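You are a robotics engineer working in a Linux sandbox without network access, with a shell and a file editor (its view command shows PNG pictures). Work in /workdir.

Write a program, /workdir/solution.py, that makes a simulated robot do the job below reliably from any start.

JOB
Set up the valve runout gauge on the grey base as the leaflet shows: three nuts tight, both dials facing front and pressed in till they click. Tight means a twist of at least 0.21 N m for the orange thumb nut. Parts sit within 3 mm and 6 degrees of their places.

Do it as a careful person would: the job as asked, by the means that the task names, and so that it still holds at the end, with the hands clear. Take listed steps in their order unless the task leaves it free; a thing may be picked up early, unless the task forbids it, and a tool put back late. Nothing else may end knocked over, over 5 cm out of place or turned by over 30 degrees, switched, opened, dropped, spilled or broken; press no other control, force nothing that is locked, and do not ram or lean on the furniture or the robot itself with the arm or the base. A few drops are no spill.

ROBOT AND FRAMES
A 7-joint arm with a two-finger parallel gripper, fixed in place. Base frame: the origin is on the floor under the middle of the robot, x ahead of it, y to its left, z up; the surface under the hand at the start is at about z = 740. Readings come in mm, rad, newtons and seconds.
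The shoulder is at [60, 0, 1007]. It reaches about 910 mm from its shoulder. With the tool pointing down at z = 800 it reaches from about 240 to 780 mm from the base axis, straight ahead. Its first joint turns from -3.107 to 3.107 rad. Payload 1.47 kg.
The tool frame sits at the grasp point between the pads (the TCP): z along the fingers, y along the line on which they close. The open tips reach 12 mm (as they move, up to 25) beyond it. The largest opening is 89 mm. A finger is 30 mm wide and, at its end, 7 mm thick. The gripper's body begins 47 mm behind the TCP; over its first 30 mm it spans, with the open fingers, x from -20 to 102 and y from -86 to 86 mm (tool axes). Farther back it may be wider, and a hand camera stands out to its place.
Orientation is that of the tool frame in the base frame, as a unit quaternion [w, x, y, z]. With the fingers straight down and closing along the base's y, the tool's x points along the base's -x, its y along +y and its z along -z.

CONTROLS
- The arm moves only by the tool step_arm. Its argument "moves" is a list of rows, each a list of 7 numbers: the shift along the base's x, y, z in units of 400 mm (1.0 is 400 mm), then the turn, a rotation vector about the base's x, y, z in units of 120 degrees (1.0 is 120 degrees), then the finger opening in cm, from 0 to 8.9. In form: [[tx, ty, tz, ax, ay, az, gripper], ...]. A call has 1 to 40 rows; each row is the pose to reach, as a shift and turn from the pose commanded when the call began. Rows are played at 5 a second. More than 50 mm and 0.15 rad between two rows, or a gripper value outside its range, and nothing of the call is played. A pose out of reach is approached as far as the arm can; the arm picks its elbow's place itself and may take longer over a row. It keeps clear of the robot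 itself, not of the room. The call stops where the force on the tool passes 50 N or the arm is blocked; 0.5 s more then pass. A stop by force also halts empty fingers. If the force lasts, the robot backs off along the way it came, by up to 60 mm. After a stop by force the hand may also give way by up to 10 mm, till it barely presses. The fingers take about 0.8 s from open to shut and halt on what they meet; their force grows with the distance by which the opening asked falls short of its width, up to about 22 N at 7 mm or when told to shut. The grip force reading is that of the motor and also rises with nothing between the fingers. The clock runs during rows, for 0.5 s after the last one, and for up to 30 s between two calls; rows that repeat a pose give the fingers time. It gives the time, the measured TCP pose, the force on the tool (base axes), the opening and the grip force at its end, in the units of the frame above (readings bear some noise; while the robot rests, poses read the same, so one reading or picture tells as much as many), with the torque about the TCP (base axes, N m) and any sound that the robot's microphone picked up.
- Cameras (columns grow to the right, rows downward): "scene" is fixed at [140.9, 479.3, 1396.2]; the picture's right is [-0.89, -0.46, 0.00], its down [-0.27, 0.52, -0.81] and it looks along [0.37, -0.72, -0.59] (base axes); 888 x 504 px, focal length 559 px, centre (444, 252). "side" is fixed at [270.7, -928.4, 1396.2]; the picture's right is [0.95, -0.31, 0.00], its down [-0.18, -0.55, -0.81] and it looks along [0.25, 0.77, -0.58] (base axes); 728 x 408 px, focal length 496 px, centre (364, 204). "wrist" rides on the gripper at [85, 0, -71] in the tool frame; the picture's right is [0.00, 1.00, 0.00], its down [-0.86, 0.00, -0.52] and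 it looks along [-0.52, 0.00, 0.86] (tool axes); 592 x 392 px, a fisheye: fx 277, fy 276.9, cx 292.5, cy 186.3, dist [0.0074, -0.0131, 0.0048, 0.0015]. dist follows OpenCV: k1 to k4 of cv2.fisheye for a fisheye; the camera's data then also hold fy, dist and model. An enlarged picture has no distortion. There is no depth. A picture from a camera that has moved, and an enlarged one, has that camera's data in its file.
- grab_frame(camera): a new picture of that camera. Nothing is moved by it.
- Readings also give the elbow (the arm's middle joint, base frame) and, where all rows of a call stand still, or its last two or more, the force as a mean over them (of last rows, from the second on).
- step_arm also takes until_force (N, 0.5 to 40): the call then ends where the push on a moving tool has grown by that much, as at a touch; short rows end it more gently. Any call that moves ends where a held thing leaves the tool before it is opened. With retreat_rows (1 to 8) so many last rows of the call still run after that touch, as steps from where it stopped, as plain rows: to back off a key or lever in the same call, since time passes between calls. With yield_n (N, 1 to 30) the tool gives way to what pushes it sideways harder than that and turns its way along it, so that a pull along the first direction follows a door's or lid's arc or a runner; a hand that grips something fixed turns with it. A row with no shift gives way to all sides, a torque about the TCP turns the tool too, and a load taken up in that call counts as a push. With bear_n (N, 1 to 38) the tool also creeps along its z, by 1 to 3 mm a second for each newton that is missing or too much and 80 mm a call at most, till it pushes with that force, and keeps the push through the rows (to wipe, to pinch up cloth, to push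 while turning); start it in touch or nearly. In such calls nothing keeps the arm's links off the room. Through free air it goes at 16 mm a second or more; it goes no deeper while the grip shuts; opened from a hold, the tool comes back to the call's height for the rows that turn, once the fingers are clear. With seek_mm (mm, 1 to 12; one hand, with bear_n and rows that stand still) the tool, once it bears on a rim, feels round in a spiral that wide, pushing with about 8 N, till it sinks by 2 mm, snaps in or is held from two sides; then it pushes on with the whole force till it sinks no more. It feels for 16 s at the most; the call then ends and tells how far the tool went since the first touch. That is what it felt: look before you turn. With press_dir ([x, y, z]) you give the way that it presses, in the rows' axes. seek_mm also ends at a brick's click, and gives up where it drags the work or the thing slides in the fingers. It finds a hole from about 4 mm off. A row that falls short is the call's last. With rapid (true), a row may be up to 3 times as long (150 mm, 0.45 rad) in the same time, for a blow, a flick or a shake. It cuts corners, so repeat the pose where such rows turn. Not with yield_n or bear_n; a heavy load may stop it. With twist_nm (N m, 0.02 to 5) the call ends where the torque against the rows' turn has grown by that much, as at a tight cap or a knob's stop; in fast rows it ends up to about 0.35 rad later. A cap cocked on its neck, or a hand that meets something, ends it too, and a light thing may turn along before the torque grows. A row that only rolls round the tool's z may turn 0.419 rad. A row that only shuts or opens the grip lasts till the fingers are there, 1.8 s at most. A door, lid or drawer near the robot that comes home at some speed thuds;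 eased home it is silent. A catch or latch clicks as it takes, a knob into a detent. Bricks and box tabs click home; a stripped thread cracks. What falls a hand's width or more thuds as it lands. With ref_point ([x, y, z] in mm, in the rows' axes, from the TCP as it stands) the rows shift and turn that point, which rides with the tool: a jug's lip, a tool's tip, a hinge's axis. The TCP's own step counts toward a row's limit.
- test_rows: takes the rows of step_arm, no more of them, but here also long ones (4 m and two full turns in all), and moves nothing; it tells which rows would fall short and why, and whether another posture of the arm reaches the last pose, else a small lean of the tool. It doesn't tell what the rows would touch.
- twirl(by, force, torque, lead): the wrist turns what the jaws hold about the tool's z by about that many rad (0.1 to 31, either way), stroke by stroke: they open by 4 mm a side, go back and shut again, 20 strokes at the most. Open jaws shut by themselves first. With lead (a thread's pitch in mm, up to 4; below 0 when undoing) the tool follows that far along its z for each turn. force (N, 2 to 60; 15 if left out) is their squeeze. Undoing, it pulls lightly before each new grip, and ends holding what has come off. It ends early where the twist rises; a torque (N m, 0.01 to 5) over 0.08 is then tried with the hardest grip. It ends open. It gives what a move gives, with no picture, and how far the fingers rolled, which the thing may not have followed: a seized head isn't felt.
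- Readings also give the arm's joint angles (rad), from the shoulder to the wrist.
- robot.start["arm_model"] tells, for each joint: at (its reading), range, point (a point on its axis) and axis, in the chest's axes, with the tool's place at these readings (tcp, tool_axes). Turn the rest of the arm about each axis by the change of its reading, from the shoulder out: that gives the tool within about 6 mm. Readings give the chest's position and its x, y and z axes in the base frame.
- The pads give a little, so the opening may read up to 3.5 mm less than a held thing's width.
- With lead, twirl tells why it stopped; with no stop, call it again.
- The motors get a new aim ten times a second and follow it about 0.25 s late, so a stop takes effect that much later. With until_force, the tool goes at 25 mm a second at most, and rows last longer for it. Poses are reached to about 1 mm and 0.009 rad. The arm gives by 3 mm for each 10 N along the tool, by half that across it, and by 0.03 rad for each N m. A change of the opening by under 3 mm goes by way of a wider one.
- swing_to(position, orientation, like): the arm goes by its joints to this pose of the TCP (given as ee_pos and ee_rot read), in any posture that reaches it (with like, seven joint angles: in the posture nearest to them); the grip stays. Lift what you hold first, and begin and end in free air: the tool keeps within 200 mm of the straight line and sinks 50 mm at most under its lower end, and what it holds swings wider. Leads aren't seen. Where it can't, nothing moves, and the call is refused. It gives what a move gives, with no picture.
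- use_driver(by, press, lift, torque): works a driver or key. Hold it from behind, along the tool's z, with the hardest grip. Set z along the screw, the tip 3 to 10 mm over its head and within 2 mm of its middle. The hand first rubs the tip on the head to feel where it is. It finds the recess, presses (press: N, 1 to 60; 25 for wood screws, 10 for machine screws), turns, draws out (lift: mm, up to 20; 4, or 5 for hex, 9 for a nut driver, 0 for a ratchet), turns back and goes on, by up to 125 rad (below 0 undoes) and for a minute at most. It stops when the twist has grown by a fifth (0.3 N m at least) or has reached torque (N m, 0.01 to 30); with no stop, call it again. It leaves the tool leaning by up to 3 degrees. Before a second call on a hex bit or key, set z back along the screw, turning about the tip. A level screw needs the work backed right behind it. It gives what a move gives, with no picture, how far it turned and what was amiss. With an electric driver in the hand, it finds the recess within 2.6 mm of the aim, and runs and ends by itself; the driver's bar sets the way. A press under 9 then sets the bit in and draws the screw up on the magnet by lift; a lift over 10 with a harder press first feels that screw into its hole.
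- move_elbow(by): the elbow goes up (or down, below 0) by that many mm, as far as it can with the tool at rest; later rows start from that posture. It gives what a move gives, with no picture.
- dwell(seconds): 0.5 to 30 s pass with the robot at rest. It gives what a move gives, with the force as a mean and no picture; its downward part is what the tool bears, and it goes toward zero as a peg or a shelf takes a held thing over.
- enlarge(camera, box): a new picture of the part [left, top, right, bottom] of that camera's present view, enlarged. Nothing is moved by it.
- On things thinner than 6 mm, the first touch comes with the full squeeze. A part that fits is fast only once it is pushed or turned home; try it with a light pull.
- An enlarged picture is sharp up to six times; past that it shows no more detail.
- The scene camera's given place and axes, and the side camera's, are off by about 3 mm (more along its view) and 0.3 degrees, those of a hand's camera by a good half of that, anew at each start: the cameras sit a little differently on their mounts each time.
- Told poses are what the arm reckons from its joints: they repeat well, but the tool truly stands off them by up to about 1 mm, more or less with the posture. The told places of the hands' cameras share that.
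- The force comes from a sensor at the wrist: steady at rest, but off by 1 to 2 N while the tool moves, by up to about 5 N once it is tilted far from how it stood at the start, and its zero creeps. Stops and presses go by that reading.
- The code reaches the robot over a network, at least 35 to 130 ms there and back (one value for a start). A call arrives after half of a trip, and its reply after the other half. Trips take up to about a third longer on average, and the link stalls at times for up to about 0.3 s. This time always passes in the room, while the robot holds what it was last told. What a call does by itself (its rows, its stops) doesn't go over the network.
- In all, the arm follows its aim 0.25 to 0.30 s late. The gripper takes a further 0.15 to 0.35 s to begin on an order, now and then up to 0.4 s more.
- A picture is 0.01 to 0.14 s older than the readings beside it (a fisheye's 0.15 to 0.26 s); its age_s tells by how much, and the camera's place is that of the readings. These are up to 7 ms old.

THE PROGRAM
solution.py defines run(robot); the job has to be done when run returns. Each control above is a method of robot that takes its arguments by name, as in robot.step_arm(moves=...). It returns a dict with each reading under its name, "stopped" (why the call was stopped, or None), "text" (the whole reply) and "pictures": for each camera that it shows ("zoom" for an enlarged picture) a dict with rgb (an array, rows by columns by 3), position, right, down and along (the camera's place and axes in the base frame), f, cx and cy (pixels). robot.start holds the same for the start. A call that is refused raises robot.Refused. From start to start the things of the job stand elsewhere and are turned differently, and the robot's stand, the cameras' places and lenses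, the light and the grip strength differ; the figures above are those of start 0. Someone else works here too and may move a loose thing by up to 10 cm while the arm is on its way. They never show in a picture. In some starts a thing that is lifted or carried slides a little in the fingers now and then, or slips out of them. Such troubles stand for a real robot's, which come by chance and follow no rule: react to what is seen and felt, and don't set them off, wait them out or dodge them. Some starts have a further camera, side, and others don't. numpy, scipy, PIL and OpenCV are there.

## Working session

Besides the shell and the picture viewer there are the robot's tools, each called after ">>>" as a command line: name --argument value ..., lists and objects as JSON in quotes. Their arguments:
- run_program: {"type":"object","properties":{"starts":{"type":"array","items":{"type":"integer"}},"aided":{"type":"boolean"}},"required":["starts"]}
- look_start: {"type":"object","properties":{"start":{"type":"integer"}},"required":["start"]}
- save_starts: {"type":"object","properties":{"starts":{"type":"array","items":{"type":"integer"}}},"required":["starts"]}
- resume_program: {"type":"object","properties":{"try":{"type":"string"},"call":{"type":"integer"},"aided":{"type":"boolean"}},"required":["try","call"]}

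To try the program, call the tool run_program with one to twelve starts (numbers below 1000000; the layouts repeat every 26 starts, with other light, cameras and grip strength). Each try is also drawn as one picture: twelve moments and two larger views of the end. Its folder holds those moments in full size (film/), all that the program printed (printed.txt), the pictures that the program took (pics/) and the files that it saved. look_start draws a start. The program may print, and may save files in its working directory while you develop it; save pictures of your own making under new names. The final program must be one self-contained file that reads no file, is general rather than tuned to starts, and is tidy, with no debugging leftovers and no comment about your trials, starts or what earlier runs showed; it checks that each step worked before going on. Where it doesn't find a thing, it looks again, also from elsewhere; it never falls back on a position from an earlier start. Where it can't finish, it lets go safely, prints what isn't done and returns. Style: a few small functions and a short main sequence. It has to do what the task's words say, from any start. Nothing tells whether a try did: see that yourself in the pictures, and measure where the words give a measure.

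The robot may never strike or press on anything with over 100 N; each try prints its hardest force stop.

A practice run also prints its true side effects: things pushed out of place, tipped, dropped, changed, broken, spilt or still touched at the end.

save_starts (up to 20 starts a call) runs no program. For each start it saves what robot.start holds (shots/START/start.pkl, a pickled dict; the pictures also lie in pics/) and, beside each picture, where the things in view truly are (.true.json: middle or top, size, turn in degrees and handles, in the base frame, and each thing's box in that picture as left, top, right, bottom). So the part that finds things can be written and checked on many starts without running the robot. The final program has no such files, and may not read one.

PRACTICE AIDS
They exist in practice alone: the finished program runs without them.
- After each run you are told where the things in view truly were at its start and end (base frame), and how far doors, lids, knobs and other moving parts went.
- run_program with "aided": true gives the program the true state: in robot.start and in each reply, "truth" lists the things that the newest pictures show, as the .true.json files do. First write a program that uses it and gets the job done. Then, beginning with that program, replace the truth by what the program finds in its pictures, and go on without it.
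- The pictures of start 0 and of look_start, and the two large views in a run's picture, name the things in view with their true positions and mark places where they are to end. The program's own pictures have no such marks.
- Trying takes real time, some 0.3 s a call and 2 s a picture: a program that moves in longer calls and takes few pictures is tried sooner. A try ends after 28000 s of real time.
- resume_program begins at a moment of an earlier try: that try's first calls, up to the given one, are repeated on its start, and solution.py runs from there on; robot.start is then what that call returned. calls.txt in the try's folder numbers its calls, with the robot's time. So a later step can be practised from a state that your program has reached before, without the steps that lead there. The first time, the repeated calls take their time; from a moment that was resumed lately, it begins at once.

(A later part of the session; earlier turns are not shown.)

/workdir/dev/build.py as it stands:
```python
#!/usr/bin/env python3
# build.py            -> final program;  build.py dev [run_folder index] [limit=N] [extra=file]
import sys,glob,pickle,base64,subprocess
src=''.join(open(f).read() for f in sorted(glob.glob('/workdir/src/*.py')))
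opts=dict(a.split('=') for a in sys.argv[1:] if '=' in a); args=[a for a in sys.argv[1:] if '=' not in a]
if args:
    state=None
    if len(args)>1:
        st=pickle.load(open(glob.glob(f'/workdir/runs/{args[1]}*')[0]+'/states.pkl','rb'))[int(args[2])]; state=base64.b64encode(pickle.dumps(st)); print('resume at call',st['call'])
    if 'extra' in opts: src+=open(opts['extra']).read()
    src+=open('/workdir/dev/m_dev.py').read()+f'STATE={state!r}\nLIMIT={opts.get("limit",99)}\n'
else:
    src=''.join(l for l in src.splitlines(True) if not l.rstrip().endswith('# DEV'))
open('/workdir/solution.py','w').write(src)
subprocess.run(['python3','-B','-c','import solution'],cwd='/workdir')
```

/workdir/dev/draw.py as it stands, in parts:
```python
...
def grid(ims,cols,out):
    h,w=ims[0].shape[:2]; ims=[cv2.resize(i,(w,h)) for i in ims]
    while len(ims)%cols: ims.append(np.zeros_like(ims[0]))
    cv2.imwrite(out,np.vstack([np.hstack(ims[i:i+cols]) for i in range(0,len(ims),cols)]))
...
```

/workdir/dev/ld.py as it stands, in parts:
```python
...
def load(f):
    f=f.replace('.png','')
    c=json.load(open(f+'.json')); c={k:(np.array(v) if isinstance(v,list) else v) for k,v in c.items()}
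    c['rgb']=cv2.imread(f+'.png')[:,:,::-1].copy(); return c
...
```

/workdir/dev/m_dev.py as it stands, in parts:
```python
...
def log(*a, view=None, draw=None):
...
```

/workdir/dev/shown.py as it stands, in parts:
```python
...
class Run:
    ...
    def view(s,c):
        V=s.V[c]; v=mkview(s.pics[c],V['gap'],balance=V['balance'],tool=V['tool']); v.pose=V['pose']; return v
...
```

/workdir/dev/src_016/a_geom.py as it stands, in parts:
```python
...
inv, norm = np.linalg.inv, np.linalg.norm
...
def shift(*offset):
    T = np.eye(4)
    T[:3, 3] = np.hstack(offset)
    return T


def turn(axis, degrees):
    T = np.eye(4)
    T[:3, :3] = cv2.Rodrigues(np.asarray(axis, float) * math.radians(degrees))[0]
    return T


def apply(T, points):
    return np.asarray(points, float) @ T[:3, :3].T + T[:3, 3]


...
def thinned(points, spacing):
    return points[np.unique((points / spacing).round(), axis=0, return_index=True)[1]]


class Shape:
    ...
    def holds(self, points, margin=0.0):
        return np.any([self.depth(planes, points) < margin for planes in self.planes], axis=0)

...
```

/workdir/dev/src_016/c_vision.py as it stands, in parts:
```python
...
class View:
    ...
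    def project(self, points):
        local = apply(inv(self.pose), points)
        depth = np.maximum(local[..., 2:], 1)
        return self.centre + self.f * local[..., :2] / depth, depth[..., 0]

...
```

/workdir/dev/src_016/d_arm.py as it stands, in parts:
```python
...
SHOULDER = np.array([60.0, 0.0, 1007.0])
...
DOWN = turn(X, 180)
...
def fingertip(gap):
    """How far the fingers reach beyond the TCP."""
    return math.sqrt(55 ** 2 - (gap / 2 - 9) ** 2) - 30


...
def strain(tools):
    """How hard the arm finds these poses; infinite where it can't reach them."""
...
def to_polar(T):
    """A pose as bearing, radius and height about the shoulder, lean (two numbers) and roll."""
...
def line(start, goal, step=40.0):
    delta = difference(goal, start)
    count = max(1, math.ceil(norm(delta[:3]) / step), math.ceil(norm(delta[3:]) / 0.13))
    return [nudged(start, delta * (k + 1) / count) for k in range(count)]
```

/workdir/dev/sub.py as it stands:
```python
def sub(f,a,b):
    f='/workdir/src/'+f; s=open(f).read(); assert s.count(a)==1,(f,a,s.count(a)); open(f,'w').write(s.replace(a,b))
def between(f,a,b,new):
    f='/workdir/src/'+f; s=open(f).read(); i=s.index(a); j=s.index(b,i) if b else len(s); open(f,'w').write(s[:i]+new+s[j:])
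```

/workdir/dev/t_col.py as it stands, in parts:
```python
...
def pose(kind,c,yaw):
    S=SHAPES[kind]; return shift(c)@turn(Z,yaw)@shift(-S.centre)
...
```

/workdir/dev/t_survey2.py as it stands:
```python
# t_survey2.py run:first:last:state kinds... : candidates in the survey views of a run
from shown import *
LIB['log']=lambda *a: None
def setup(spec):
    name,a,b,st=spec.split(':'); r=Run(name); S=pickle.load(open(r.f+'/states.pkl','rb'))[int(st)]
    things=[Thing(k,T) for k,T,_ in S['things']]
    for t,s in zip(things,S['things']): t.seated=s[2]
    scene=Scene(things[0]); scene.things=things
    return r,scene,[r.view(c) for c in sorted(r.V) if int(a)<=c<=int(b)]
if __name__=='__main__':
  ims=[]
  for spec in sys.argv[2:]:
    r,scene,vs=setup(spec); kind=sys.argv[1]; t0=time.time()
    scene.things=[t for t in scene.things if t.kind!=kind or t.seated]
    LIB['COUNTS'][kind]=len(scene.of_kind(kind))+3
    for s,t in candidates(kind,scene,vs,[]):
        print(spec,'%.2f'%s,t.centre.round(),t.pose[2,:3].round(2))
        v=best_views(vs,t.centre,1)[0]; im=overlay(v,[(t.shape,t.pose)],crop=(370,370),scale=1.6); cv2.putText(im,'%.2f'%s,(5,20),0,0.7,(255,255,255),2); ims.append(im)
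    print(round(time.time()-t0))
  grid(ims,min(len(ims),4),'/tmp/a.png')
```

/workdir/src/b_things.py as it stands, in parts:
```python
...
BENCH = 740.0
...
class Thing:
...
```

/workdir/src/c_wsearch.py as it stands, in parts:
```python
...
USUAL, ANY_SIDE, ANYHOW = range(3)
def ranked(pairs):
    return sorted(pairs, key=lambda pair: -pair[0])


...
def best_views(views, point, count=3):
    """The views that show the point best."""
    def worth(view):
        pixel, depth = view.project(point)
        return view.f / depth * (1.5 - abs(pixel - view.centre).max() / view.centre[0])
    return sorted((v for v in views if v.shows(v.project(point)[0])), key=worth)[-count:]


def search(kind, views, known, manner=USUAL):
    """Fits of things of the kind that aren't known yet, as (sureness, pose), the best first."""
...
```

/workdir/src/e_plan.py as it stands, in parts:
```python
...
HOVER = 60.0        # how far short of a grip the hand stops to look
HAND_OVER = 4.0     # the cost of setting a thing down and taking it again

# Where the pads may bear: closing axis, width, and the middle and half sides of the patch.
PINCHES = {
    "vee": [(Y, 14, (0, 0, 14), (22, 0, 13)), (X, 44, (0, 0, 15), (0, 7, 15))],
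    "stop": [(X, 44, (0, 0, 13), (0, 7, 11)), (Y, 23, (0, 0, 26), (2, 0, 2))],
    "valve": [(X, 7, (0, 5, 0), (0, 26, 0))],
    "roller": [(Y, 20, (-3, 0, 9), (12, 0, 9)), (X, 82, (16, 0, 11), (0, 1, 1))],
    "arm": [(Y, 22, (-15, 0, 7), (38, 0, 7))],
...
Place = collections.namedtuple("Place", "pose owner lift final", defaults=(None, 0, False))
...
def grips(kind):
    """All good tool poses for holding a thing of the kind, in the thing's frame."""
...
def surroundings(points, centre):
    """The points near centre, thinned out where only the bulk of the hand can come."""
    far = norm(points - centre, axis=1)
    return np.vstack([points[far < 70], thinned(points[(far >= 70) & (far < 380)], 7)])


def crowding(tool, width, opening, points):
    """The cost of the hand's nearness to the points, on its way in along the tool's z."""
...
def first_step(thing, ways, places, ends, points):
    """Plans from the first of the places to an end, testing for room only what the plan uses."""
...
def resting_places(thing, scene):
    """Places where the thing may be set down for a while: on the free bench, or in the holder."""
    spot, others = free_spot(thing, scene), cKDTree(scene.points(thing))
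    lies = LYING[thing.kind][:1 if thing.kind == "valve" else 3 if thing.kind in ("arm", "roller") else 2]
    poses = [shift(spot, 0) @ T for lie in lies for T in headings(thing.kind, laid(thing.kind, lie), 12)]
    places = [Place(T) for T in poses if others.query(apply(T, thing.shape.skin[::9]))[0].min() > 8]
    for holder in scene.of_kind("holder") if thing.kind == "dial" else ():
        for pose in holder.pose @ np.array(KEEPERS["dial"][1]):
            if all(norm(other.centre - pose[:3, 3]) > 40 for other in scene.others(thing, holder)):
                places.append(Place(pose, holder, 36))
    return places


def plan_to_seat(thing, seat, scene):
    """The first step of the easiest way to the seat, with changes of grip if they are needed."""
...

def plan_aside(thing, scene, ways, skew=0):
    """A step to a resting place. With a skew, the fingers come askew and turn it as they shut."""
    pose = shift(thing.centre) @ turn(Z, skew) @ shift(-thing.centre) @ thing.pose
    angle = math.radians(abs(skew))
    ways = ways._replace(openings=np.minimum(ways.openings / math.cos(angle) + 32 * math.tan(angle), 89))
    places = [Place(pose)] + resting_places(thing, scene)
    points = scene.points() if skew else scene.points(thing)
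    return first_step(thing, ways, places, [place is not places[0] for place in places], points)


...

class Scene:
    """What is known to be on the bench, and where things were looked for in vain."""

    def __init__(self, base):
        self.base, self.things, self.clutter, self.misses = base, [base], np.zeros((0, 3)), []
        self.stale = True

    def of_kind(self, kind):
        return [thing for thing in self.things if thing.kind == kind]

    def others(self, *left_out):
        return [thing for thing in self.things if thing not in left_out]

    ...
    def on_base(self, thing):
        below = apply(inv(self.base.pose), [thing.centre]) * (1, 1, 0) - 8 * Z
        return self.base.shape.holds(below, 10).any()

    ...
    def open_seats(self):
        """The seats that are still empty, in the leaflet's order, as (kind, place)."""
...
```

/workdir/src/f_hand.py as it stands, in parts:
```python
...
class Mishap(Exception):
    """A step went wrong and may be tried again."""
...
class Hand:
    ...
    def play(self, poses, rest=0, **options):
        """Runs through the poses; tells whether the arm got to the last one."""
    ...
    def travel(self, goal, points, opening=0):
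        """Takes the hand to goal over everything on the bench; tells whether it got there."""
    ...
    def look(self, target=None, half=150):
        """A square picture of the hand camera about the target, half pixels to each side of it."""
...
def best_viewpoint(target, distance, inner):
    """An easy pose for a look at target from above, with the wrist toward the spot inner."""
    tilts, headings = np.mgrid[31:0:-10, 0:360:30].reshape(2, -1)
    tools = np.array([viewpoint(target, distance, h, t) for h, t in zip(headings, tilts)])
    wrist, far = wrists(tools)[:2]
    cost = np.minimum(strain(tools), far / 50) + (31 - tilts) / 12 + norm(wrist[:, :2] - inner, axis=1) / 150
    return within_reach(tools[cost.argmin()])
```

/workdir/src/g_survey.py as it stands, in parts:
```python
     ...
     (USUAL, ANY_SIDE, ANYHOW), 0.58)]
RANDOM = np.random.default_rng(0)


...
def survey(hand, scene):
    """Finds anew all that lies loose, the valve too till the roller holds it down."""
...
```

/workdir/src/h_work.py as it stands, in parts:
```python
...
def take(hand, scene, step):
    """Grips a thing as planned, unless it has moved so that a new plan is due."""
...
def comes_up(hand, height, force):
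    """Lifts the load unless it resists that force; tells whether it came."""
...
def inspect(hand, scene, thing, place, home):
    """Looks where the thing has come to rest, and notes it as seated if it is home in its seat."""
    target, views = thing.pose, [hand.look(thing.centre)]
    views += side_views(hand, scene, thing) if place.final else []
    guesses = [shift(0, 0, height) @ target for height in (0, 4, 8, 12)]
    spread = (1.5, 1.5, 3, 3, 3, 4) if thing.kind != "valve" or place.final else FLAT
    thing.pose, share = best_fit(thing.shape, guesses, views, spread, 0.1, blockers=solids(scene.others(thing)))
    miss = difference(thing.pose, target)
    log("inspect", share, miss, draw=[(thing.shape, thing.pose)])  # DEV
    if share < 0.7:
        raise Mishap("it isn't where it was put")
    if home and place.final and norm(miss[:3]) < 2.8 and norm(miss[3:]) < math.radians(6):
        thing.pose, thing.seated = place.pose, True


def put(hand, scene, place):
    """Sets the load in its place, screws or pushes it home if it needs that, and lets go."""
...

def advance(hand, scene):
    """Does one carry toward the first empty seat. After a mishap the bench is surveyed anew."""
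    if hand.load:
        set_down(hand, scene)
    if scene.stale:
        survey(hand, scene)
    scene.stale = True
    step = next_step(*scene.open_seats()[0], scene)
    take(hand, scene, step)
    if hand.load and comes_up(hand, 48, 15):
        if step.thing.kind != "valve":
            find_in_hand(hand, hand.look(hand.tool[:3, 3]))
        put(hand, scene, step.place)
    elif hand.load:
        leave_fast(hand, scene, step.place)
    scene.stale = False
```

```bash
cd /workdir/dev && cp -r ../src src_018 && python3 - <<'EOF'
from sub import *
between('e_plan.py','def plan_aside(','class Scene:','''def plan_aside(thing, scene, ways):
    """A step to a resting place."""
    places = [Place(thing.pose)] + resting_places(thing, scene)
    return first_step(thing, ways, places, [place is not places[0] for place in places], scene.points(thing))


def next_step(parts, seat, scene):
    """Brings one of the parts nearer to the seat, or takes away what is in its way."""
    steps = [step for step in (plan_to_seat(thing, seat, scene) for thing in parts) if step]
    if steps:
        return min(steps, key=lambda step: (not scene.on_base(step.thing), step.cost))
    neighbours = [thing for thing in scene.others(*parts) if thing.kind in PINCHES and not thing.seated
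                  and any(cKDTree(part.skin).query(thing.skin)[0].min() < 25 for part in parts)]
    return next(filter(None, (plan_aside(thing, scene, grips(thing.kind)) for thing in neighbours)), None)


def ways_out(thing, points):
    """Level shifts that would take the thing clear of the points and nearer, the best first."""
    walls = points[points[:, 2] > thing.skin[:, 2].min() + 4]
    struck = lambda move: thing.shape.holds(apply(inv(thing.pose), walls - move), -1.5).sum()
    tree, rated = cKDTree(walls), []
    for heading in range(0, 360, 15):
        moves = np.outer(range(10, 160, 10), turn(Z, heading)[:3, 0])
        for move in itertools.takewhile(lambda move: struck(move) <= struck(0), moves):
            free = min(tree.query(thing.skin[::5] + move)[0].min(), 30)
            far = max(norm(thing.centre + move - SHOULDER), 680)
            rated.append((free - norm(move) / 15 - far / 4 + RANDOM.uniform(0, 4), move))
    return [move for _, move in ranked(rated)]


def plan_drag(thing, scene):
    """The pose in which the shut fingertips bear on a cornered thing, and the shift that frees it."""
    points, skin = surroundings(scene.points(thing), thing.centre), thing.skin
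    tops = thinned(skin[skin[:, 2] > skin[:, 2].max() - 2.5], 12)
    leans = [turn(Z, heading) @ turn(Y, lean) @ turn(Z, roll) @ DOWN for roll in range(0, 360, 30)
             for lean, heading in [(0, 0), *itertools.product((20, 40), range(0, 360, 60))]]
    tools = np.array([shift(top) @ lean @ shift(0, 0, -fingertip(0)) for top in tops for lean in leans])
    costs = strain(tools) + np.repeat(norm((tops - thing.centre)[:, :2], axis=1) / 10, len(leans))
    clear = lambda tool: crowding(tool, 0, 0, points) + strain(tool) < 9
    tools = list(itertools.islice(filter(clear, tools[costs.argsort()[:np.isfinite(costs).sum()]]), 30))
    for move, tool in itertools.product(ways_out(thing, points)[:60], tools):
        if all(clear(shift(part * move) @ tool) for part in np.linspace(1, 0, 8)):
            return tool, move
    raise Mishap("the fingers can't get at it")


''')
sub('e_plan.py','''HAND_OVER = 4.0     # the cost of setting a thing down and taking it again
''','''HAND_OVER = 4.0     # the cost of setting a thing down and taking it again
RANDOM = np.random.default_rng(0)
''')
sub('g_survey.py','''RANDOM = np.random.default_rng(0)
''','')
sub('e_plan.py','''    places = [Place(T) for T in poses if''','''    poses += [shift(0, 0, 5) @ poses[0]] if thing.kind == "nut" and abs(thing.pose[2, 2]) < 0.7 else []
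    places = [Place(T) for T in poses if''')
sub('h_work.py','''def advance(hand, scene):''','''def drag(hand, scene, thing):
    """Wipes a cornered thing into the open with the shut fingertips."""
    tool, move = plan_drag(thing, scene)
    log("drag", thing.kind, tool, move)  # DEV
    if hand.travel(tool @ shift(0, 0, -35), scene.points()):
        hand.move(tool @ shift(0, 0, 5), 3, until_force=3)
        pressing = shift(0, 0, -2) @ hand.tool
        hand.play([pressing] + line(pressing, shift(move) @ pressing, 5), until_force=20)
        hand.move(hand.tool @ shift(0, 0, -35), 5)


def advance(hand, scene):''')
sub('h_work.py','''    step = next_step(*scene.open_seats()[0], scene)
''','''    kind, seat = scene.open_seats()[0]
    parts = [thing for thing in scene.of_kind(kind) if not thing.seated]
    if not parts:
        raise Mishap("it isn't on the bench")
    step = next_step(parts, seat, scene)
    if not step:
        return drag(hand, scene, parts[RANDOM.integers(len(parts))])
''')
sub('h_work.py','''for height in (0, 4, 8, 12)]''','''for height in (0, 4, 8, 12, -5)]''')
sub('h_work.py','''    if home and place.final and norm(miss[:3]) < 2.8 and norm(miss[3:]) < math.radians(6):''','''    level = -4.5 < miss[2] < 2.5 and norm(miss[3:]) < math.radians(6)
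    if home and place.final and level and norm(miss[:2]) < 2.8:''')
EOF
cat > t_stuck.py <<'EOF'
# t_stuck.py run:state ... : what the planner does with the scene that a run saw last
from shown import *
import time
for a in sys.argv[1:]:
    name,idx=a.split(':'); f=glob.glob(f'/workdir/runs/{name}*')[0]; S=pickle.load(open(f+'/states.pkl','rb')); st=S[sorted(S)[int(idx)]]
    things=[Thing(k,T) for k,T,_ in st['things']]
    for t,s in zip(things,st['things']): t.seated=s[2]
    scene=Scene(things[0]); scene.things,scene.clutter=things,st['clutter']
    for n in range(4):
        kind,seat=scene.open_seats()[0]; parts=[t for t in scene.of_kind(kind) if not t.seated]
        print(a,'call',st['call'],kind,[((t.centre-scene.base.pose[:3,3]).round(),t.pose[2,:3].round(1),t.pose[:2,2].round(1)) for t in parts]); t0=time.time()
        if not parts: break
        step=next_step(parts,seat,scene)
        if step: break
        try: tool,move=plan_drag(parts[0],scene); print('   drag',(tool[:3,3]-scene.base.pose[:3,3]).round(),np.degrees(to_polar(tool)[3:]).round(),move.round(),'%.0fs'%(time.time()-t0)); parts[0].pose=shift(move)@parts[0].pose
        except Mishap as m: print('   ',m,'%.0fs'%(time.time()-t0)); break
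EOF
python3 t_stuck.py 018_start2:-1 018_start3:-1 018_start10:-1 018_start11:-1 018_start12:-1 018_start0:-1 018_start7:-1
```

```text
018_start2:-1 call 239 brass [(array([ 93., -82.,  -6.]), array([-1.,  0., -0.]), array([-0., -1.]))]
   drag [ 84. -87.  26.] [19. -7. 51.] [7. 7. 0.] 1s
018_start2:-1 call 239 brass [(array([100., -75.,  -6.]), array([-1.,  0., -0.]), array([-0., -1.]))]
   drag [ 90. -91.  22.] [ 37. -14.  81.] [ 0. 30.  0.] 0s
018_start2:-1 call 239 brass [(array([100., -45.,  -6.]), array([-1.,  0., -0.]), array([-0., -1.]))]
   drag [ 96. -30.  27.] [  0.   0. 116.] [ 0. 10.  0.] 1s
018_start2:-1 call 239 brass [(array([100., -35.,  -6.]), array([-1.,  0., -0.]), array([-0., -1.]))]
   drag [ 89. -68.  22.] [  37.  -15. -128.] [ 3. 10.  0.] 1s
018_start3:-1 call 197 black [(array([ 31., -41.,   9.]), array([ 0., -1.,  0.]), array([0.2, 1. ]))]
   drag [ 26. -39.  42.] [   0.   -0. -130.] [ 3. 10.  0.] 2s
018_start3:-1 call 197 black [(array([ 34., -32.,   9.]), array([ 0., -1.,  0.]), array([0.2, 1. ]))]
   drag [ 36. -31.  43.] [-0.  0. 81.] [ 0. 10.  0.] 2s
018_start3:-1 call 197 black [(array([ 34., -22.,   9.]), array([ 0., -1.,  0.]), array([0.2, 1. ]))]
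   drag [ 36. -21.  43.] [  0.   0. 112.] [ 3. 10.  0.] 2s
018_start3:-1 call 197 black [(array([ 36., -12.,   9.]), array([ 0., -1.,  0.]), array([0.2, 1. ]))]
   drag [ 42. -12.  42.] [  0.  -0. -98.] [ -5. -19.   0.] 2s
018_start10:-1 call 315 black [(array([ 135., -271.,   -6.]), array([-1.,  0., -0.]), array([-0.5,  0.8]))]
   drag [ 124. -268.   27.] [  4. -20. -71.] [-120.    0.    0.] 0s
018_start10:-1 call 315 black [(array([  15., -271.,   -6.]), array([-1.,  0., -0.]), array([-0.5,  0.8]))]
plan black 15.066751328778615 steps 1 tested 30 w 20 30.0 polar [-32. -32.  46.] [ -31.  -32. -136.] grip [22.  0. 59.]
plan black 15.066751328778615 steps 1 tested 30 w 20 30.0 polar [-32. -32.  46.] [ -31.  -32. -136.] grip [22.  0. 59.]
018_start11:-1 call 773 arm [(array([81., 19.,  7.]), array([ 0.1,  1. , -0.2]), array([-1. ,  0.2]))]
   drag [78. -6. 44.] [ 15. -13. -50.] [  3. -10.   0.] 1s
018_start11:-1 call 773 arm [(array([84.,  9.,  7.]), array([ 0.1,  1. , -0.2]), array([-1. ,  0.2]))]
   drag [ 81. -16.  44.] [ 16. -13. -51.] [7. 7. 0.] 0s
018_start11:-1 call 773 arm [(array([91., 17.,  7.]), array([ 0.1,  1. , -0.2]), array([-1. ,  0.2]))]
   drag [84. -2. 44.] [ -3. -20. 100.] [ 7. -7.  0.] 0s
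018_start11:-1 call 773 arm [(array([98.,  9.,  7.]), array([ 0.1,  1. , -0.2]), array([-1. ,  0.2]))]
   drag [ 95. -16.  44.] [ 16. -12. -51.] [  3. -10.   0.] 0s
018_start12:-1 call 364 arm [(array([-27., -59.,  29.]), array([ 0.4,  0.9, -0.1]), array([-0.4, -0.9]))]
   drag [ -6. -85.  76.] [18. -8. -6.] [-116.   31.    0.] 0s
018_start12:-1 call 364 arm [(array([-142.,  -28.,   29.]), array([ 0.4,  0.9, -0.1]), array([-0.4, -0.9]))]
   drag [-116.  -34.   78.] [  0.   0. 119.] [-5. -9.  0.] 0s
018_start12:-1 call 364 arm [(array([-147.,  -37.,   29.]), array([ 0.4,  0.9, -0.1]), array([-0.4, -0.9]))]
   drag [-121.  -43.   78.] [ -0.  -0. -32.] [-5. -9.  0.] 0s
018_start12:-1 call 364 arm [(array([-152.,  -45.,   29.]), array([ 0.4,  0.9, -0.1]), array([-0.4, -0.9]))]
   drag [-126.  -51.   78.] [-0. -0. -3.] [-9. -5.  0.] 0s
018_start0:-1 call 607 nut [(array([-210.,  177.,   -4.]), array([-1.,  0., -0.]), array([0., 1.]))]
plan nut 21.16838784069624 steps 2 tested 6 w 28 38.0 polar [-60.   4.  94.] [ 26. -14. 118.] grip [-17.   0.  28.]
018_start7:-1 call 580 valve [(array([-101., -218.,    9.]), array([-0.,  0.,  1.]), array([ 0., -0.]))]
plan dial 5.09683852270833 steps 1 tested 2 w 17 27.0 polar [ 0. -1. 52.] [ 0. -0. 51.] grip [ 0.  0. 14.]
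```

```bash
cd /workdir/dev && python3 - <<'EOF'
from sub import *
between('e_plan.py','def ways_out(','class Scene:','''def fingertip_poses(thing):
    """Poses in which the shut fingertips bear on the top of the thing, the easiest first."""
    skin = thing.skin
    tops = thinned(skin[skin[:, 2] > skin[:, 2].max() - 2.5], 12)
    leans = [turn(Z, heading) @ turn(Y, lean) @ turn(Z, roll) @ DOWN for roll in range(0, 360, 30)
             for lean, heading in [(0, 0), *itertools.product((20, 40), range(0, 360, 60))]]
    tools = np.array([shift(top) @ lean @ shift(0, 0, -fingertip(0)) for top in tops for lean in leans])
    costs = strain(tools) + norm((tools[:, :3, 3] - thing.centre)[:, :2], axis=1) / 15
    return tools[np.argsort(costs + RANDOM.uniform(0, 0.5, len(costs)))[:np.isfinite(costs).sum()]]


def shortest_path(passable, goal, step=5):
    """The shortest chain of level shifts that are all passable and end at a goal, or None."""
    steps = sorted(itertools.product((-step, 0, step), repeat=2), key=norm)
    queue, seen = [[(0, 0, 0)]], set()
    for path in queue:
        if len(path) > 4 and goal(path[-1]):
            return path
        for dx, dy in steps if len(path) < 40 else ():
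            move = (path[-1][0] + dx, path[-1][1] + dy, 0)
            if move not in seen and passable(move):
                queue.append(path + [move])
            seen.add(move)


def plan_drag(thing, scene):
    """Poses in which the shut fingertips wipe a cornered thing into the open."""
    points, skin = surroundings(scene.points(thing), thing.centre), thing.skin[::5]
    walls = cKDTree(points[points[:, 2] > skin[:, 2].min() + 4])
    clear = lambda tool: strain(tool) + crowding(tool, 0, 0, points) < 9
    tools = list(itertools.islice(filter(clear, fingertip_poses(thing)), 8))

    def in_the_open(move):
        return walls.query(skin + move)[0].min() > 22 and norm(thing.centre + move - SHOULDER) < 740

    def struck(move, slack):
        return thing.shape.holds(apply(inv(thing.pose), walls.data - move), -slack).sum()

    for slack, tool in itertools.product((2, 4.5, 8), tools):
        most = struck(0, slack)
        path = shortest_path(lambda move: struck(move, slack) <= most and clear(shift(move) @ tool), in_the_open)
        if path:
            return [shift(move) @ tool for move in path]
    raise Mishap("the fingers can't get at it")


''')
between('h_work.py','def drag(','def advance(','''def drag(hand, scene, thing):
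    """Wipes a cornered thing into the open with the shut fingertips."""
    path = plan_drag(thing, scene)
    log("drag", thing.kind, path[0], path[-1])  # DEV
    if hand.travel(path[0] @ shift(0, 0, -35), scene.points()):
        hand.move(path[0] @ shift(0, 0, 5), 3, until_force=3)
        pressing = shift(0, 0, (hand.tool - path[0])[2, 3] - 2)
        hand.play([pressing @ tool for tool in path], until_force=20)
        hand.move(hand.tool @ shift(0, 0, -35), 5)


''')
EOF
sed -i 's/try: tool,move=plan_drag(parts\[0\],scene); print/try: path=plan_drag(parts[0],scene); tool=path[0]; move=(path[-1]-tool)[:3,3]; print/; s/move.round(),/move.round(),len(path),/' t_stuck.py
python3 t_stuck.py 018_start2:-1 018_start3:-1 018_start10:-1 018_start11:-1 018_start12:-1
```

```text
018_start2:-1 call 239 brass [(array([ 93., -82.,  -6.]), array([-1.,  0., -0.]), array([-0., -1.]))]
   drag [ 92. -84.  26.] [  19.   -7. -129.] [ -65. -145.    0.] 30 1s
018_start2:-1 call 239 brass [(array([  28., -227.,   -6.]), array([-1.,  0., -0.]), array([-0., -1.]))]
plan brass 22.696196964589994 steps 2 tested 54 w 20 30.0 polar [   0.    0. -110.] [  0.  -0. 120.] grip [-20.   0.  32.]
018_start3:-1 call 197 black [(array([ 31., -41.,   9.]), array([ 0., -1.,  0.]), array([0.2, 1. ]))]
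    the fingers can't get at it 4s
018_start10:-1 call 315 black [(array([ 135., -271.,   -6.]), array([-1.,  0., -0.]), array([-0.5,  0.8]))]
   drag [ 134. -274.   25.] [  4. -20. -11.] [-70.  25.   0.] 15 1s
018_start10:-1 call 315 black [(array([  65., -246.,   -6.]), array([-1.,  0., -0.]), array([-0.5,  0.8]))]
plan black 15.246202612825968 steps 1 tested 49 w 20 30.0 polar [-34. -30.  48.] [ -31.  -32. -136.] grip [-22.   0.  59.]
plan black 15.246202612825968 steps 1 tested 49 w 20 30.0 polar [-34. -30.  48.] [ -31.  -32. -136.] grip [-22.   0.  59.]
018_start11:-1 call 773 arm [(array([81., 19.,  7.]), array([ 0.1,  1. , -0.2]), array([-1. ,  0.2]))]
    the fingers can't get at it 2s
018_start12:-1 call 364 arm [(array([-27., -59.,  29.]), array([ 0.4,  0.9, -0.1]), array([-0.4, -0.9]))]
   drag [ -6. -85.  76.] [18. -8. -6.] [-55. -30.   0.] 12 1s
018_start12:-1 call 364 arm [(array([-82., -89.,  29.]), array([ 0.4,  0.9, -0.1]), array([-0.4, -0.9]))]
plan dial 6.382470171798116 steps 1 tested 2 w 42 52.0 polar [  0.  -0. -63.] [  0.  -0. 139.] grip [-21.   0.  -0.]
```

```bash
cd /workdir/dev && python3 - <<'EOF'
from sub import *
between('e_plan.py','def shortest_path(','class Scene:','''def level_paths(passable, step=5):
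    """Chains of level shifts that are all passable, the shortest first."""
    steps = sorted(itertools.product((-step, 0, step), repeat=2), key=norm)
    queue, seen = [[(0, 0, 0)]], set()
    for path in queue:
        if len(path) > 3:
            yield path
        for dx, dy in steps if len(path) < 40 else ():
            move = (path[-1][0] + dx, path[-1][1] + dy, 0)
            if move not in seen and passable(move):
                queue.append(path + [move])
            seen.add(move)


def plan_drag(thing, scene):
    """Poses in which the shut fingertips wipe a cornered thing into the open, or toward it."""
    points, skin = surroundings(scene.points(thing), thing.centre), thing.skin[::5]
    walls, rated = cKDTree(points[points[:, 2] > skin[:, 2].min() + 4]), []
    clear = lambda tool: strain(tool) + crowding(tool, 0, 0, points) < 9
    struck = functools.cache(lambda move, slack: thing.shape.holds(
        apply(inv(thing.pose), walls.data - move), -slack).sum())
    for slack, tool in itertools.product((2, 5), itertools.islice(filter(clear, fingertip_poses(thing)), 25)):
        for path in level_paths(lambda move: struck(move, slack) <= struck((0, 0, 0), slack)
                                and clear(shift(move) @ tool)):
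            free = walls.query(skin + path[-1])[0].min() - max(norm(thing.centre + path[-1] - SHOULDER) - 740, 0)
            if free > 22:
                return [shift(move) @ tool for move in path]
            rated.append((free - slack + norm(path[-1]) / 10 + RANDOM.uniform(0, 3), (tool, path)))
    if not rated:
        raise Mishap("the fingers can't get at it")
    tool, path = ranked(rated)[0][1]
    return [shift(move) @ tool for move in path]


''')
EOF
python3 t_stuck.py  018_start3:-1 018_start11:-1
```

```text
018_start3:-1 call 197 black [(array([ 31., -41.,   9.]), array([ 0., -1.,  0.]), array([0.2, 1. ]))]
   drag [ 26. -39.  42.] [-0.  0. 50.] [55. 40.  0.] 14 3s
018_start3:-1 call 197 black [(array([86., -1.,  9.]), array([ 0., -1.,  0.]), array([0.2, 1. ]))]
plan black 28.232472546164296 steps 2 tested 605 w 20 30.0 polar [16. -3. 95.] [15.  3. 80.] grip [23.  0. 28.]
018_start11:-1 call 773 arm [(array([81., 19.,  7.]), array([ 0.1,  1. , -0.2]), array([-1. ,  0.2]))]
   drag [82.  1. 46.] [-0.  0. 70.] [  0. -25.   0.] 6 2s
018_start11:-1 call 773 arm [(array([81., -6.,  7.]), array([ 0.1,  1. , -0.2]), array([-1. ,  0.2]))]
   drag [ 74. -24.  44.] [ -3. -20.  98.] [ 0. 20.  0.] 5 1s
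018_start11:-1 call 773 arm [(array([81., 14.,  7.]), array([ 0.1,  1. , -0.2]), array([-1. ,  0.2]))]
   drag [82. -4. 46.] [   0.   -0. -110.] [  0. -20.   0.] 5 2s
018_start11:-1 call 773 arm [(array([81., -6.,  7.]), array([ 0.1,  1. , -0.2]), array([-1. ,  0.2]))]
   drag [ 74. -24.  44.] [ -3. -20.  98.] [ 0. 20.  0.] 5 1s
```

```bash
cd /workdir/dev && cat > x_dragtest.py <<'EOF'


# ---- dev: drags some parts about
_paths = level_paths
def level_paths(passable, step=5):
    return (p for p in _paths(passable, step) if len(p) > 9)
def advance(hand, scene):
    survey(hand, scene)
    for kind in ("brass", "vee", "arm", "nut", "brass", "brass", "dial"):
        thing = min(scene.of_kind(kind), key=lambda t: norm(t.centre - SHOULDER))
        if kind == "brass" and thing.pose[2, 2] > 0.9:
            places = [Place(thing.pose)] + [p for p in resting_places(thing, scene) if p.pose[2, 2] < 0.5]
            step = first_step(thing, grips(kind), places, [p is not places[0] for p in places], scene.points(thing))
            take(hand, scene, step); comes_up(hand, 48, 15); put(hand, scene, step.place)
            continue
        old = thing.centre
        drag(hand, scene, thing)
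        views = []
        for dy in (-60, 60):
            hand.travel(best_viewpoint(old * (1, 1, 0) + (0, dy, BENCH), 330, (400, 0)), scene.points(), 89); views.append(hand.look())
        scene.things.remove(thing)
        found = search(kind, views, scene.things, ANY_SIDE)
        thing.pose = found[0][1]; scene.things.append(thing)
        log("DRAGGED", kind, found[0][0], thing.centre - old)
    raise RuntimeError("done")
EOF
python3 build.py dev extra=x_dragtest.py
```

```text
(no output)
```

>>> run_program --starts '[1]'

```text
start 1: the program ran to its end; ended at 442 s after 164 calls; force stops 0; side effects: none; picture: runs/019_start1/film.png
truly, at the start (base frame, mm): blue vee block middle [565.0, 183.0, 755.0], turned 47.0 degrees; blue vee block middle [422.0, -60.0, 755.0], turned -80.0 degrees; red end stop middle [484.0, 155.0, 759.0], turned 66.0 degrees; master valve middle [653.0, 123.0, 765.0], turned -107.0 degrees; yellow roller arm middle [805.0, 208.0, 751.0], turned -152.0 degrees; tall black spacer middle [582.0, -380.0, 773.0], turned 173.0 degrees; green dial arm middle [509.0, 66.0, 747.0], turned 155.0 degrees; short brass spacer middle [540.0, -432.0, 766.0], turned -33.0 degrees; green dial arm middle [473.0, -189.0, 747.0], turned 66.0 degrees; dial indicator middle [767.0, -408.0, 749.0], turned 143.0 degrees; dial indicator middle [559.0, -44.0, 749.0], turned -179.0 degrees; orange thumb nut middle [555.0, -151.0, 748.0], turned -129.0 degrees; orange thumb nut middle [559.0, -227.0, 748.0], turned 59.0 degrees; orange thumb nut middle [667.0, -267.0, 748.0], turned 79.0 degrees; dial holder middle [498.0, -325.0, 763.0], turned -90.0 degrees; red plug gauge middle [548.0, -484.0, 784.0], turned 90.0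 degrees
truly, at the end (base frame, mm): blue vee block middle [565.0, 183.0, 755.0], turned 47.0 degrees; blue vee block middle [383.0, -60.0, 755.0], turned -80.0 degrees; red end stop middle [484.0, 155.0, 759.0], turned 66.0 degrees; master valve middle [653.0, 123.0, 765.0], turned -107.0 degrees; yellow roller arm middle [805.0, 208.0, 751.0], turned -152.0 degrees; tall black spacer middle [582.0, -380.0, 773.0], turned 173.0 degrees; green dial arm middle [434.0, 91.0, 747.0], turned 144.0 degrees; short brass spacer middle [338.0, -334.0, 750.0], turned 149.0 degrees; green dial arm middle [473.0, -189.0, 747.0], turned 66.0 degrees; dial indicator middle [767.0, -408.0, 749.0], turned 143.0 degrees; dial indicator middle [517.0, -45.0, 749.0], turned -179.0 degrees; orange thumb nut middle [511.0, -151.0, 748.0], turned -128.0 degrees; orange thumb nut middle [559.0, -227.0, 748.0], turned 59.0 degrees; orange thumb nut middle [667.0, -267.0, 748.0], turned 79.0 degrees; valve rest middle [654.0, 125.0, 753.0], turned -107.0 degrees; spring retainer middle [528.0, 282.0, 745.0], turned 90.0 degrees
.py", line 1671, in advance
    try: _advance(hand, scene); _S['lost'] = 0
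         ~~~~~~~~^^^^^^^^^^^^^
  File "solution.py", line 1626, in advance
    raise RuntimeError("done")
RuntimeError: done
```

```bash
cd /workdir && grep -A4 ' drag \|DRAGGED' runs/019_start1/log.txt | grep -v ' look$' | cut -c1-220 | sed 's/T \[[^]]*\]//; s/q \[[^]]*\]//' | grep 'drag\|DRAG\|until'
```

```text
107 drag vee <[419.2 -61.1 790.6] [159.   42.6 -20.5]> <[374.2 -61.1 790.6] [159.   42.6 -20.5]>
111    . step_arm 14 {'until_force': 3} t 310.70 [420.4, -59.2, 796.4] F [-0.2, -1.9, -0.1]  gap 0.00  stopped in row 12: FORCE
118 DRAGGED vee 1.00 [-38.32  -0.21   0.04]
118 drag arm <[507.7  63.  777.1] [138.6 -80.    0. ]> <[462.7  63.  777.1] [138.6 -80.    0. ]>
120    . step_arm 14 {'until_force': 3} t 333.30 [506.3, 61.5, 772.8] F [0.0, -1.6, -0.1]  gap 0.00  
121    . step_arm 10 {'until_force': 20} t 335.90 [463.0, 63.5, 770.4] F [0.0, -1.5, -0.3]  gap 0.00  
127 DRAGGED arm 0.99 [-74.55  25.07  -0.27]
127 drag nut <[ 549.  -150.9  780.4] [127.3 127.3   0. ]> <[ 504.  -150.9  780.4] [127.3 127.3   0. ]>
129    . step_arm 14 {'until_force': 3} t 356.10 [549.7, -151.5, 780.3] F [-0.3, -0.2, 1.0]  gap 0.00  stopped in row 14: FORCE
130    . step_arm 10 {'until_force': 20} t 358.80 [505.3, -150.0, 780.2] F [0.9, 0.0, 3.0]  gap 0.00  
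136 DRAGGED nut 1.00 [-43.28   0.95  -0.12]
136 drag brass <[ 377.7 -321.9  780.3] [  81.  -140.4   14.3]> <[ 332.7 -321.9  780.3] [  81.  -140.4   14.3]>
138    . step_arm 14 {'until_force': 3} t 377.80 [379.3, -319.5, 787.3] F [0.0, -1.5, 0.3]  gap 0.00  stopped in row 12: FORCE
139    . step_arm 10 {'until_force': 20} t 380.40 [332.9, -322.1, 785.8] F [0.1, -1.3, -0.1]  gap 0.00  
145 DRAGGED brass 0.96 [-15.46  -4.77   2.53]
145 drag brass <[ 365.2 -329.5  783.8] [173.9  46.6   0. ]> <[ 320.2 -329.5  783.8] [173.9  46.6   0. ]>
147    . step_arm 14 {'until_force': 3} t 399.90 [366.0, -329.8, 783.8] F [0.4, -0.3, 0.2]  gap 0.00  stopped in row 14: FORCE
148    . step_arm 10 {'until_force': 20} t 402.50 [320.1, -328.4, 781.3] F [-0.2, 0.2, 0.1]  gap 0.00  
155 DRAGGED brass 1.00 [-26.3   -7.83  -0.01]
155 drag dial <[560.  -40.6 781.5] [173.9  46.6   0. ]> <[515.  -40.6 781.5] [173.9  46.6   0. ]>
157    . step_arm 14 {'until_force': 3} t 427.80 [560.1, -40.5, 782.0] F [0.3, -0.2, 0.5]  gap 0.00  stopped in row 14: FORCE
158    . step_arm 10 {'until_force': 20} t 430.40 [516.8, -41.1, 782.4] F [2.3, 0.0, 4.1]  gap 0.00  
164 DRAGGED dial 0.97 [-41.34   0.51  -0.06]
```

```bash
cd /workdir/dev && grep -v '   \.' ../runs/018_start7/log.txt | grep -n 'valve\|MISHAP\|state' | tail -42 | cut -c1-150; cat t_tumble.py
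```

```text
194:197 === state 7 vee real 926 MB 327
216:214 found valve 0.98 <[722.6  92.7 764.9] [-0.   0.1 13.7]>
231:237 MISHAP the grip failed
232:237 === state 8 vee real 1120 MB 327
254:257 found valve 1.00 <[722.7  92.5 764.8] [-0.1  0.1 13.7]>
260:263 MISHAP the grip failed
261:263 === state 9 vee real 1184 MB 327
283:281 found valve 1.00 <[723.   92.8 764.8] [-0.1  0.1 14.2]>
289:288 MISHAP the grip failed
290:288 === state 10 vee real 1309 MB 327
312:305 found valve 0.97 <[722.5  92.7 764.8] [-0.1  0.1 13.3]>
322:315 MISHAP it has slid too far in the fingers
323:315 === state 11 vee real 1463 MB 327
345:337 found valve 1.01 <[722.7  92.8 764.8] [-0.1  0.1 13.8]>
360:351 === state 12 valve real 1578 MB 327
361:351 plan valve 5.79 steps 1 tested 74 w 7 17.00 polar [ -0.   0. -95.] [   0.   -0. -100.] grip [  0.   5. -17.]
364:358 confirm valve 0.92 [-0.22 -0.24 0.55 | 1.04 0.29 -0.57]
366:363 MISHAP DROPPED ON PURPOSE
367:363 === state 13 valve real 1610 MB 327
388:380 cand valve 0.61 <[674.1  -5.7 757.1] [ 13.2   8.6 -87.4]>
397:397 found valve 0.69 <[ 721.6 -213.6  765. ] [ -0.1   0.1 -92.6]>
399:397 plan valve 8.35 steps 1 tested 376 w 7 17.00 polar [ -0.   0. -15.] [   0.   -0. -100.] grip [ 0.  5. 20.]
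402:401 confirm valve 0.70 [5.01 1.35 0.90 | 0.02 0.55 2.81]
403:401 MISHAP it isn't where it was seen
404:401 === state 14 valve real 1792 MB 337
425:418 cand valve 0.73 <[ 719.2 -210.8  765.2] [ -0.1   0.1 -90.1]>
434:434 cand valve 0.55 <[ 721.6 -211.8  764.9] [  0.1  -0.1 -90.9]>
436:434 MISHAP it isn't on the bench
437:434 === state 15 valve real 1950 MB 339
458:451 cand valve 0.64 <[668.8 -56.6 767.3] [ -2.   14.4 -26.6]>
467:467 found valve 0.61 <[ 665.2 -213.7  760. ] [ 8.4  9.8 90.6]>
469:467 plan valve 21.43 steps 2 tested 1729 w 7 17.00 polar [ 33. -25.  -7.] [ 38.   3. -94.] grip [  0.  27. -22.]
472:471 confirm valve 0.75 [1.21 -2.00 -0.31 | 0.05 0.06 5.72]
473:471 MISHAP it isn't where it was seen
474:471 === state 16 valve real 2187 MB 340
495:490 cand valve 0.73 <[ 580.8 -288.5  756.9] [-0.4 -1.5  4. ]>
504:506 found valve 0.75 <[ 577.4 -293.5  765. ] [0.1 0.  2.6]>
519:521 === state 17 valve real 2441 MB 340
532:536 === state 18 valve real 2494 MB 340
545:550 === state 19 valve real 2539 MB 340
558:565 === state 20 valve real 2583 MB 340
571:580 === state 21 valve real 2628 MB 340
# t_tumble.py kind run:first:last:state ... : ANYHOW search in the survey views of a run
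from t_survey2 import *
ims=[]
for spec in sys.argv[2:]:
  for kind in sys.argv[1].split(','):
    r,scene,vs=setup(spec); t0=time.time()
    scene.things=[t for t in scene.things if t.kind!=kind or t.seated]
    found=search(kind,vs,scene.things,ANYHOW)
    for s,T in found[:int(os.environ.get('N',4))]:
        t=Thing(kind,T); print(spec,kind,'%.2f'%s,t.centre.round(),t.pose[2,:3].round(2))
        v=best_views(vs,t.centre,1)[0]; im=overlay(v,[(t.shape,t.pose)],crop=(370,370),scale=2); cv2.putText(im,'%.2f'%s,(5,20),0,0.7,(255,255,255),2); ims.append(im)
    print(round(time.time()-t0),'s')
grid(ims,min(len(ims),4),'/tmp/a.png')
```

```bash
cd /workdir/dev && cat t_survey2.py && python3 - <<'EOF'
from shown import *
r=Run('018_start7')
cs=[c for c in sorted(r.V) if 363<c<398]; print(cs)
P=np.array([664,-72,791.]); vs={r.view(c):c for c in cs}
ims=[]
for v in best_views(vs,P,6):
    px=v.project(P)[0].astype(int); im=np.pad(v.rgb,((150,150),(150,150),(0,0)))[px[1]+150-120:px[1]+150+120,px[0]+150-120:px[0]+150+120,::-1]
    im=cv2.resize(im,(480,480),interpolation=cv2.INTER_CUBIC); cv2.putText(im,str(vs[v]),(5,20),0,0.7,(255,255,255),2); ims.append(im)
grid(ims,3,'/tmp/a.png')
EOF
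```

```text
# t_survey2.py run:first:last:state kinds... : candidates in the survey views of a run
from shown import *
LIB['log']=lambda *a: None
def setup(spec):
    name,a,b,st=spec.split(':'); r=Run(name); S=pickle.load(open(r.f+'/states.pkl','rb'))[int(st)]
    things=[Thing(k,T) for k,T,_ in S['things']]
    for t,s in zip(things,S['things']): t.seated=s[2]
    scene=Scene(things[0]); scene.things=things
    return r,scene,[r.view(c) for c in sorted(r.V) if int(a)<=c<=int(b)]
if __name__=='__main__':
  ims=[]
  for spec in sys.argv[2:]:
    r,scene,vs=setup(spec); kind=sys.argv[1]; t0=time.time()
    scene.things=[t for t in scene.things if t.kind!=kind or t.seated]
    LIB['COUNTS'][kind]=len(scene.of_kind(kind))+3
    for s,t in candidates(kind,scene,vs,[]):
        print(spec,'%.2f'%s,t.centre.round(),t.pose[2,:3].round(2))
        v=best_views(vs,t.centre,1)[0]; im=overlay(v,[(t.shape,t.pose)],crop=(370,370),scale=1.6); cv2.putText(im,'%.2f'%s,(5,20),0,0.7,(255,255,255),2); ims.append(im)
    print(round(time.time()-t0))
  grid(ims,min(len(ims),4),'/tmp/a.png')
[366, 368, 370, 372, 374, 376, 378, 380, 382, 384, 386, 389, 391, 393, 395, 397]
```

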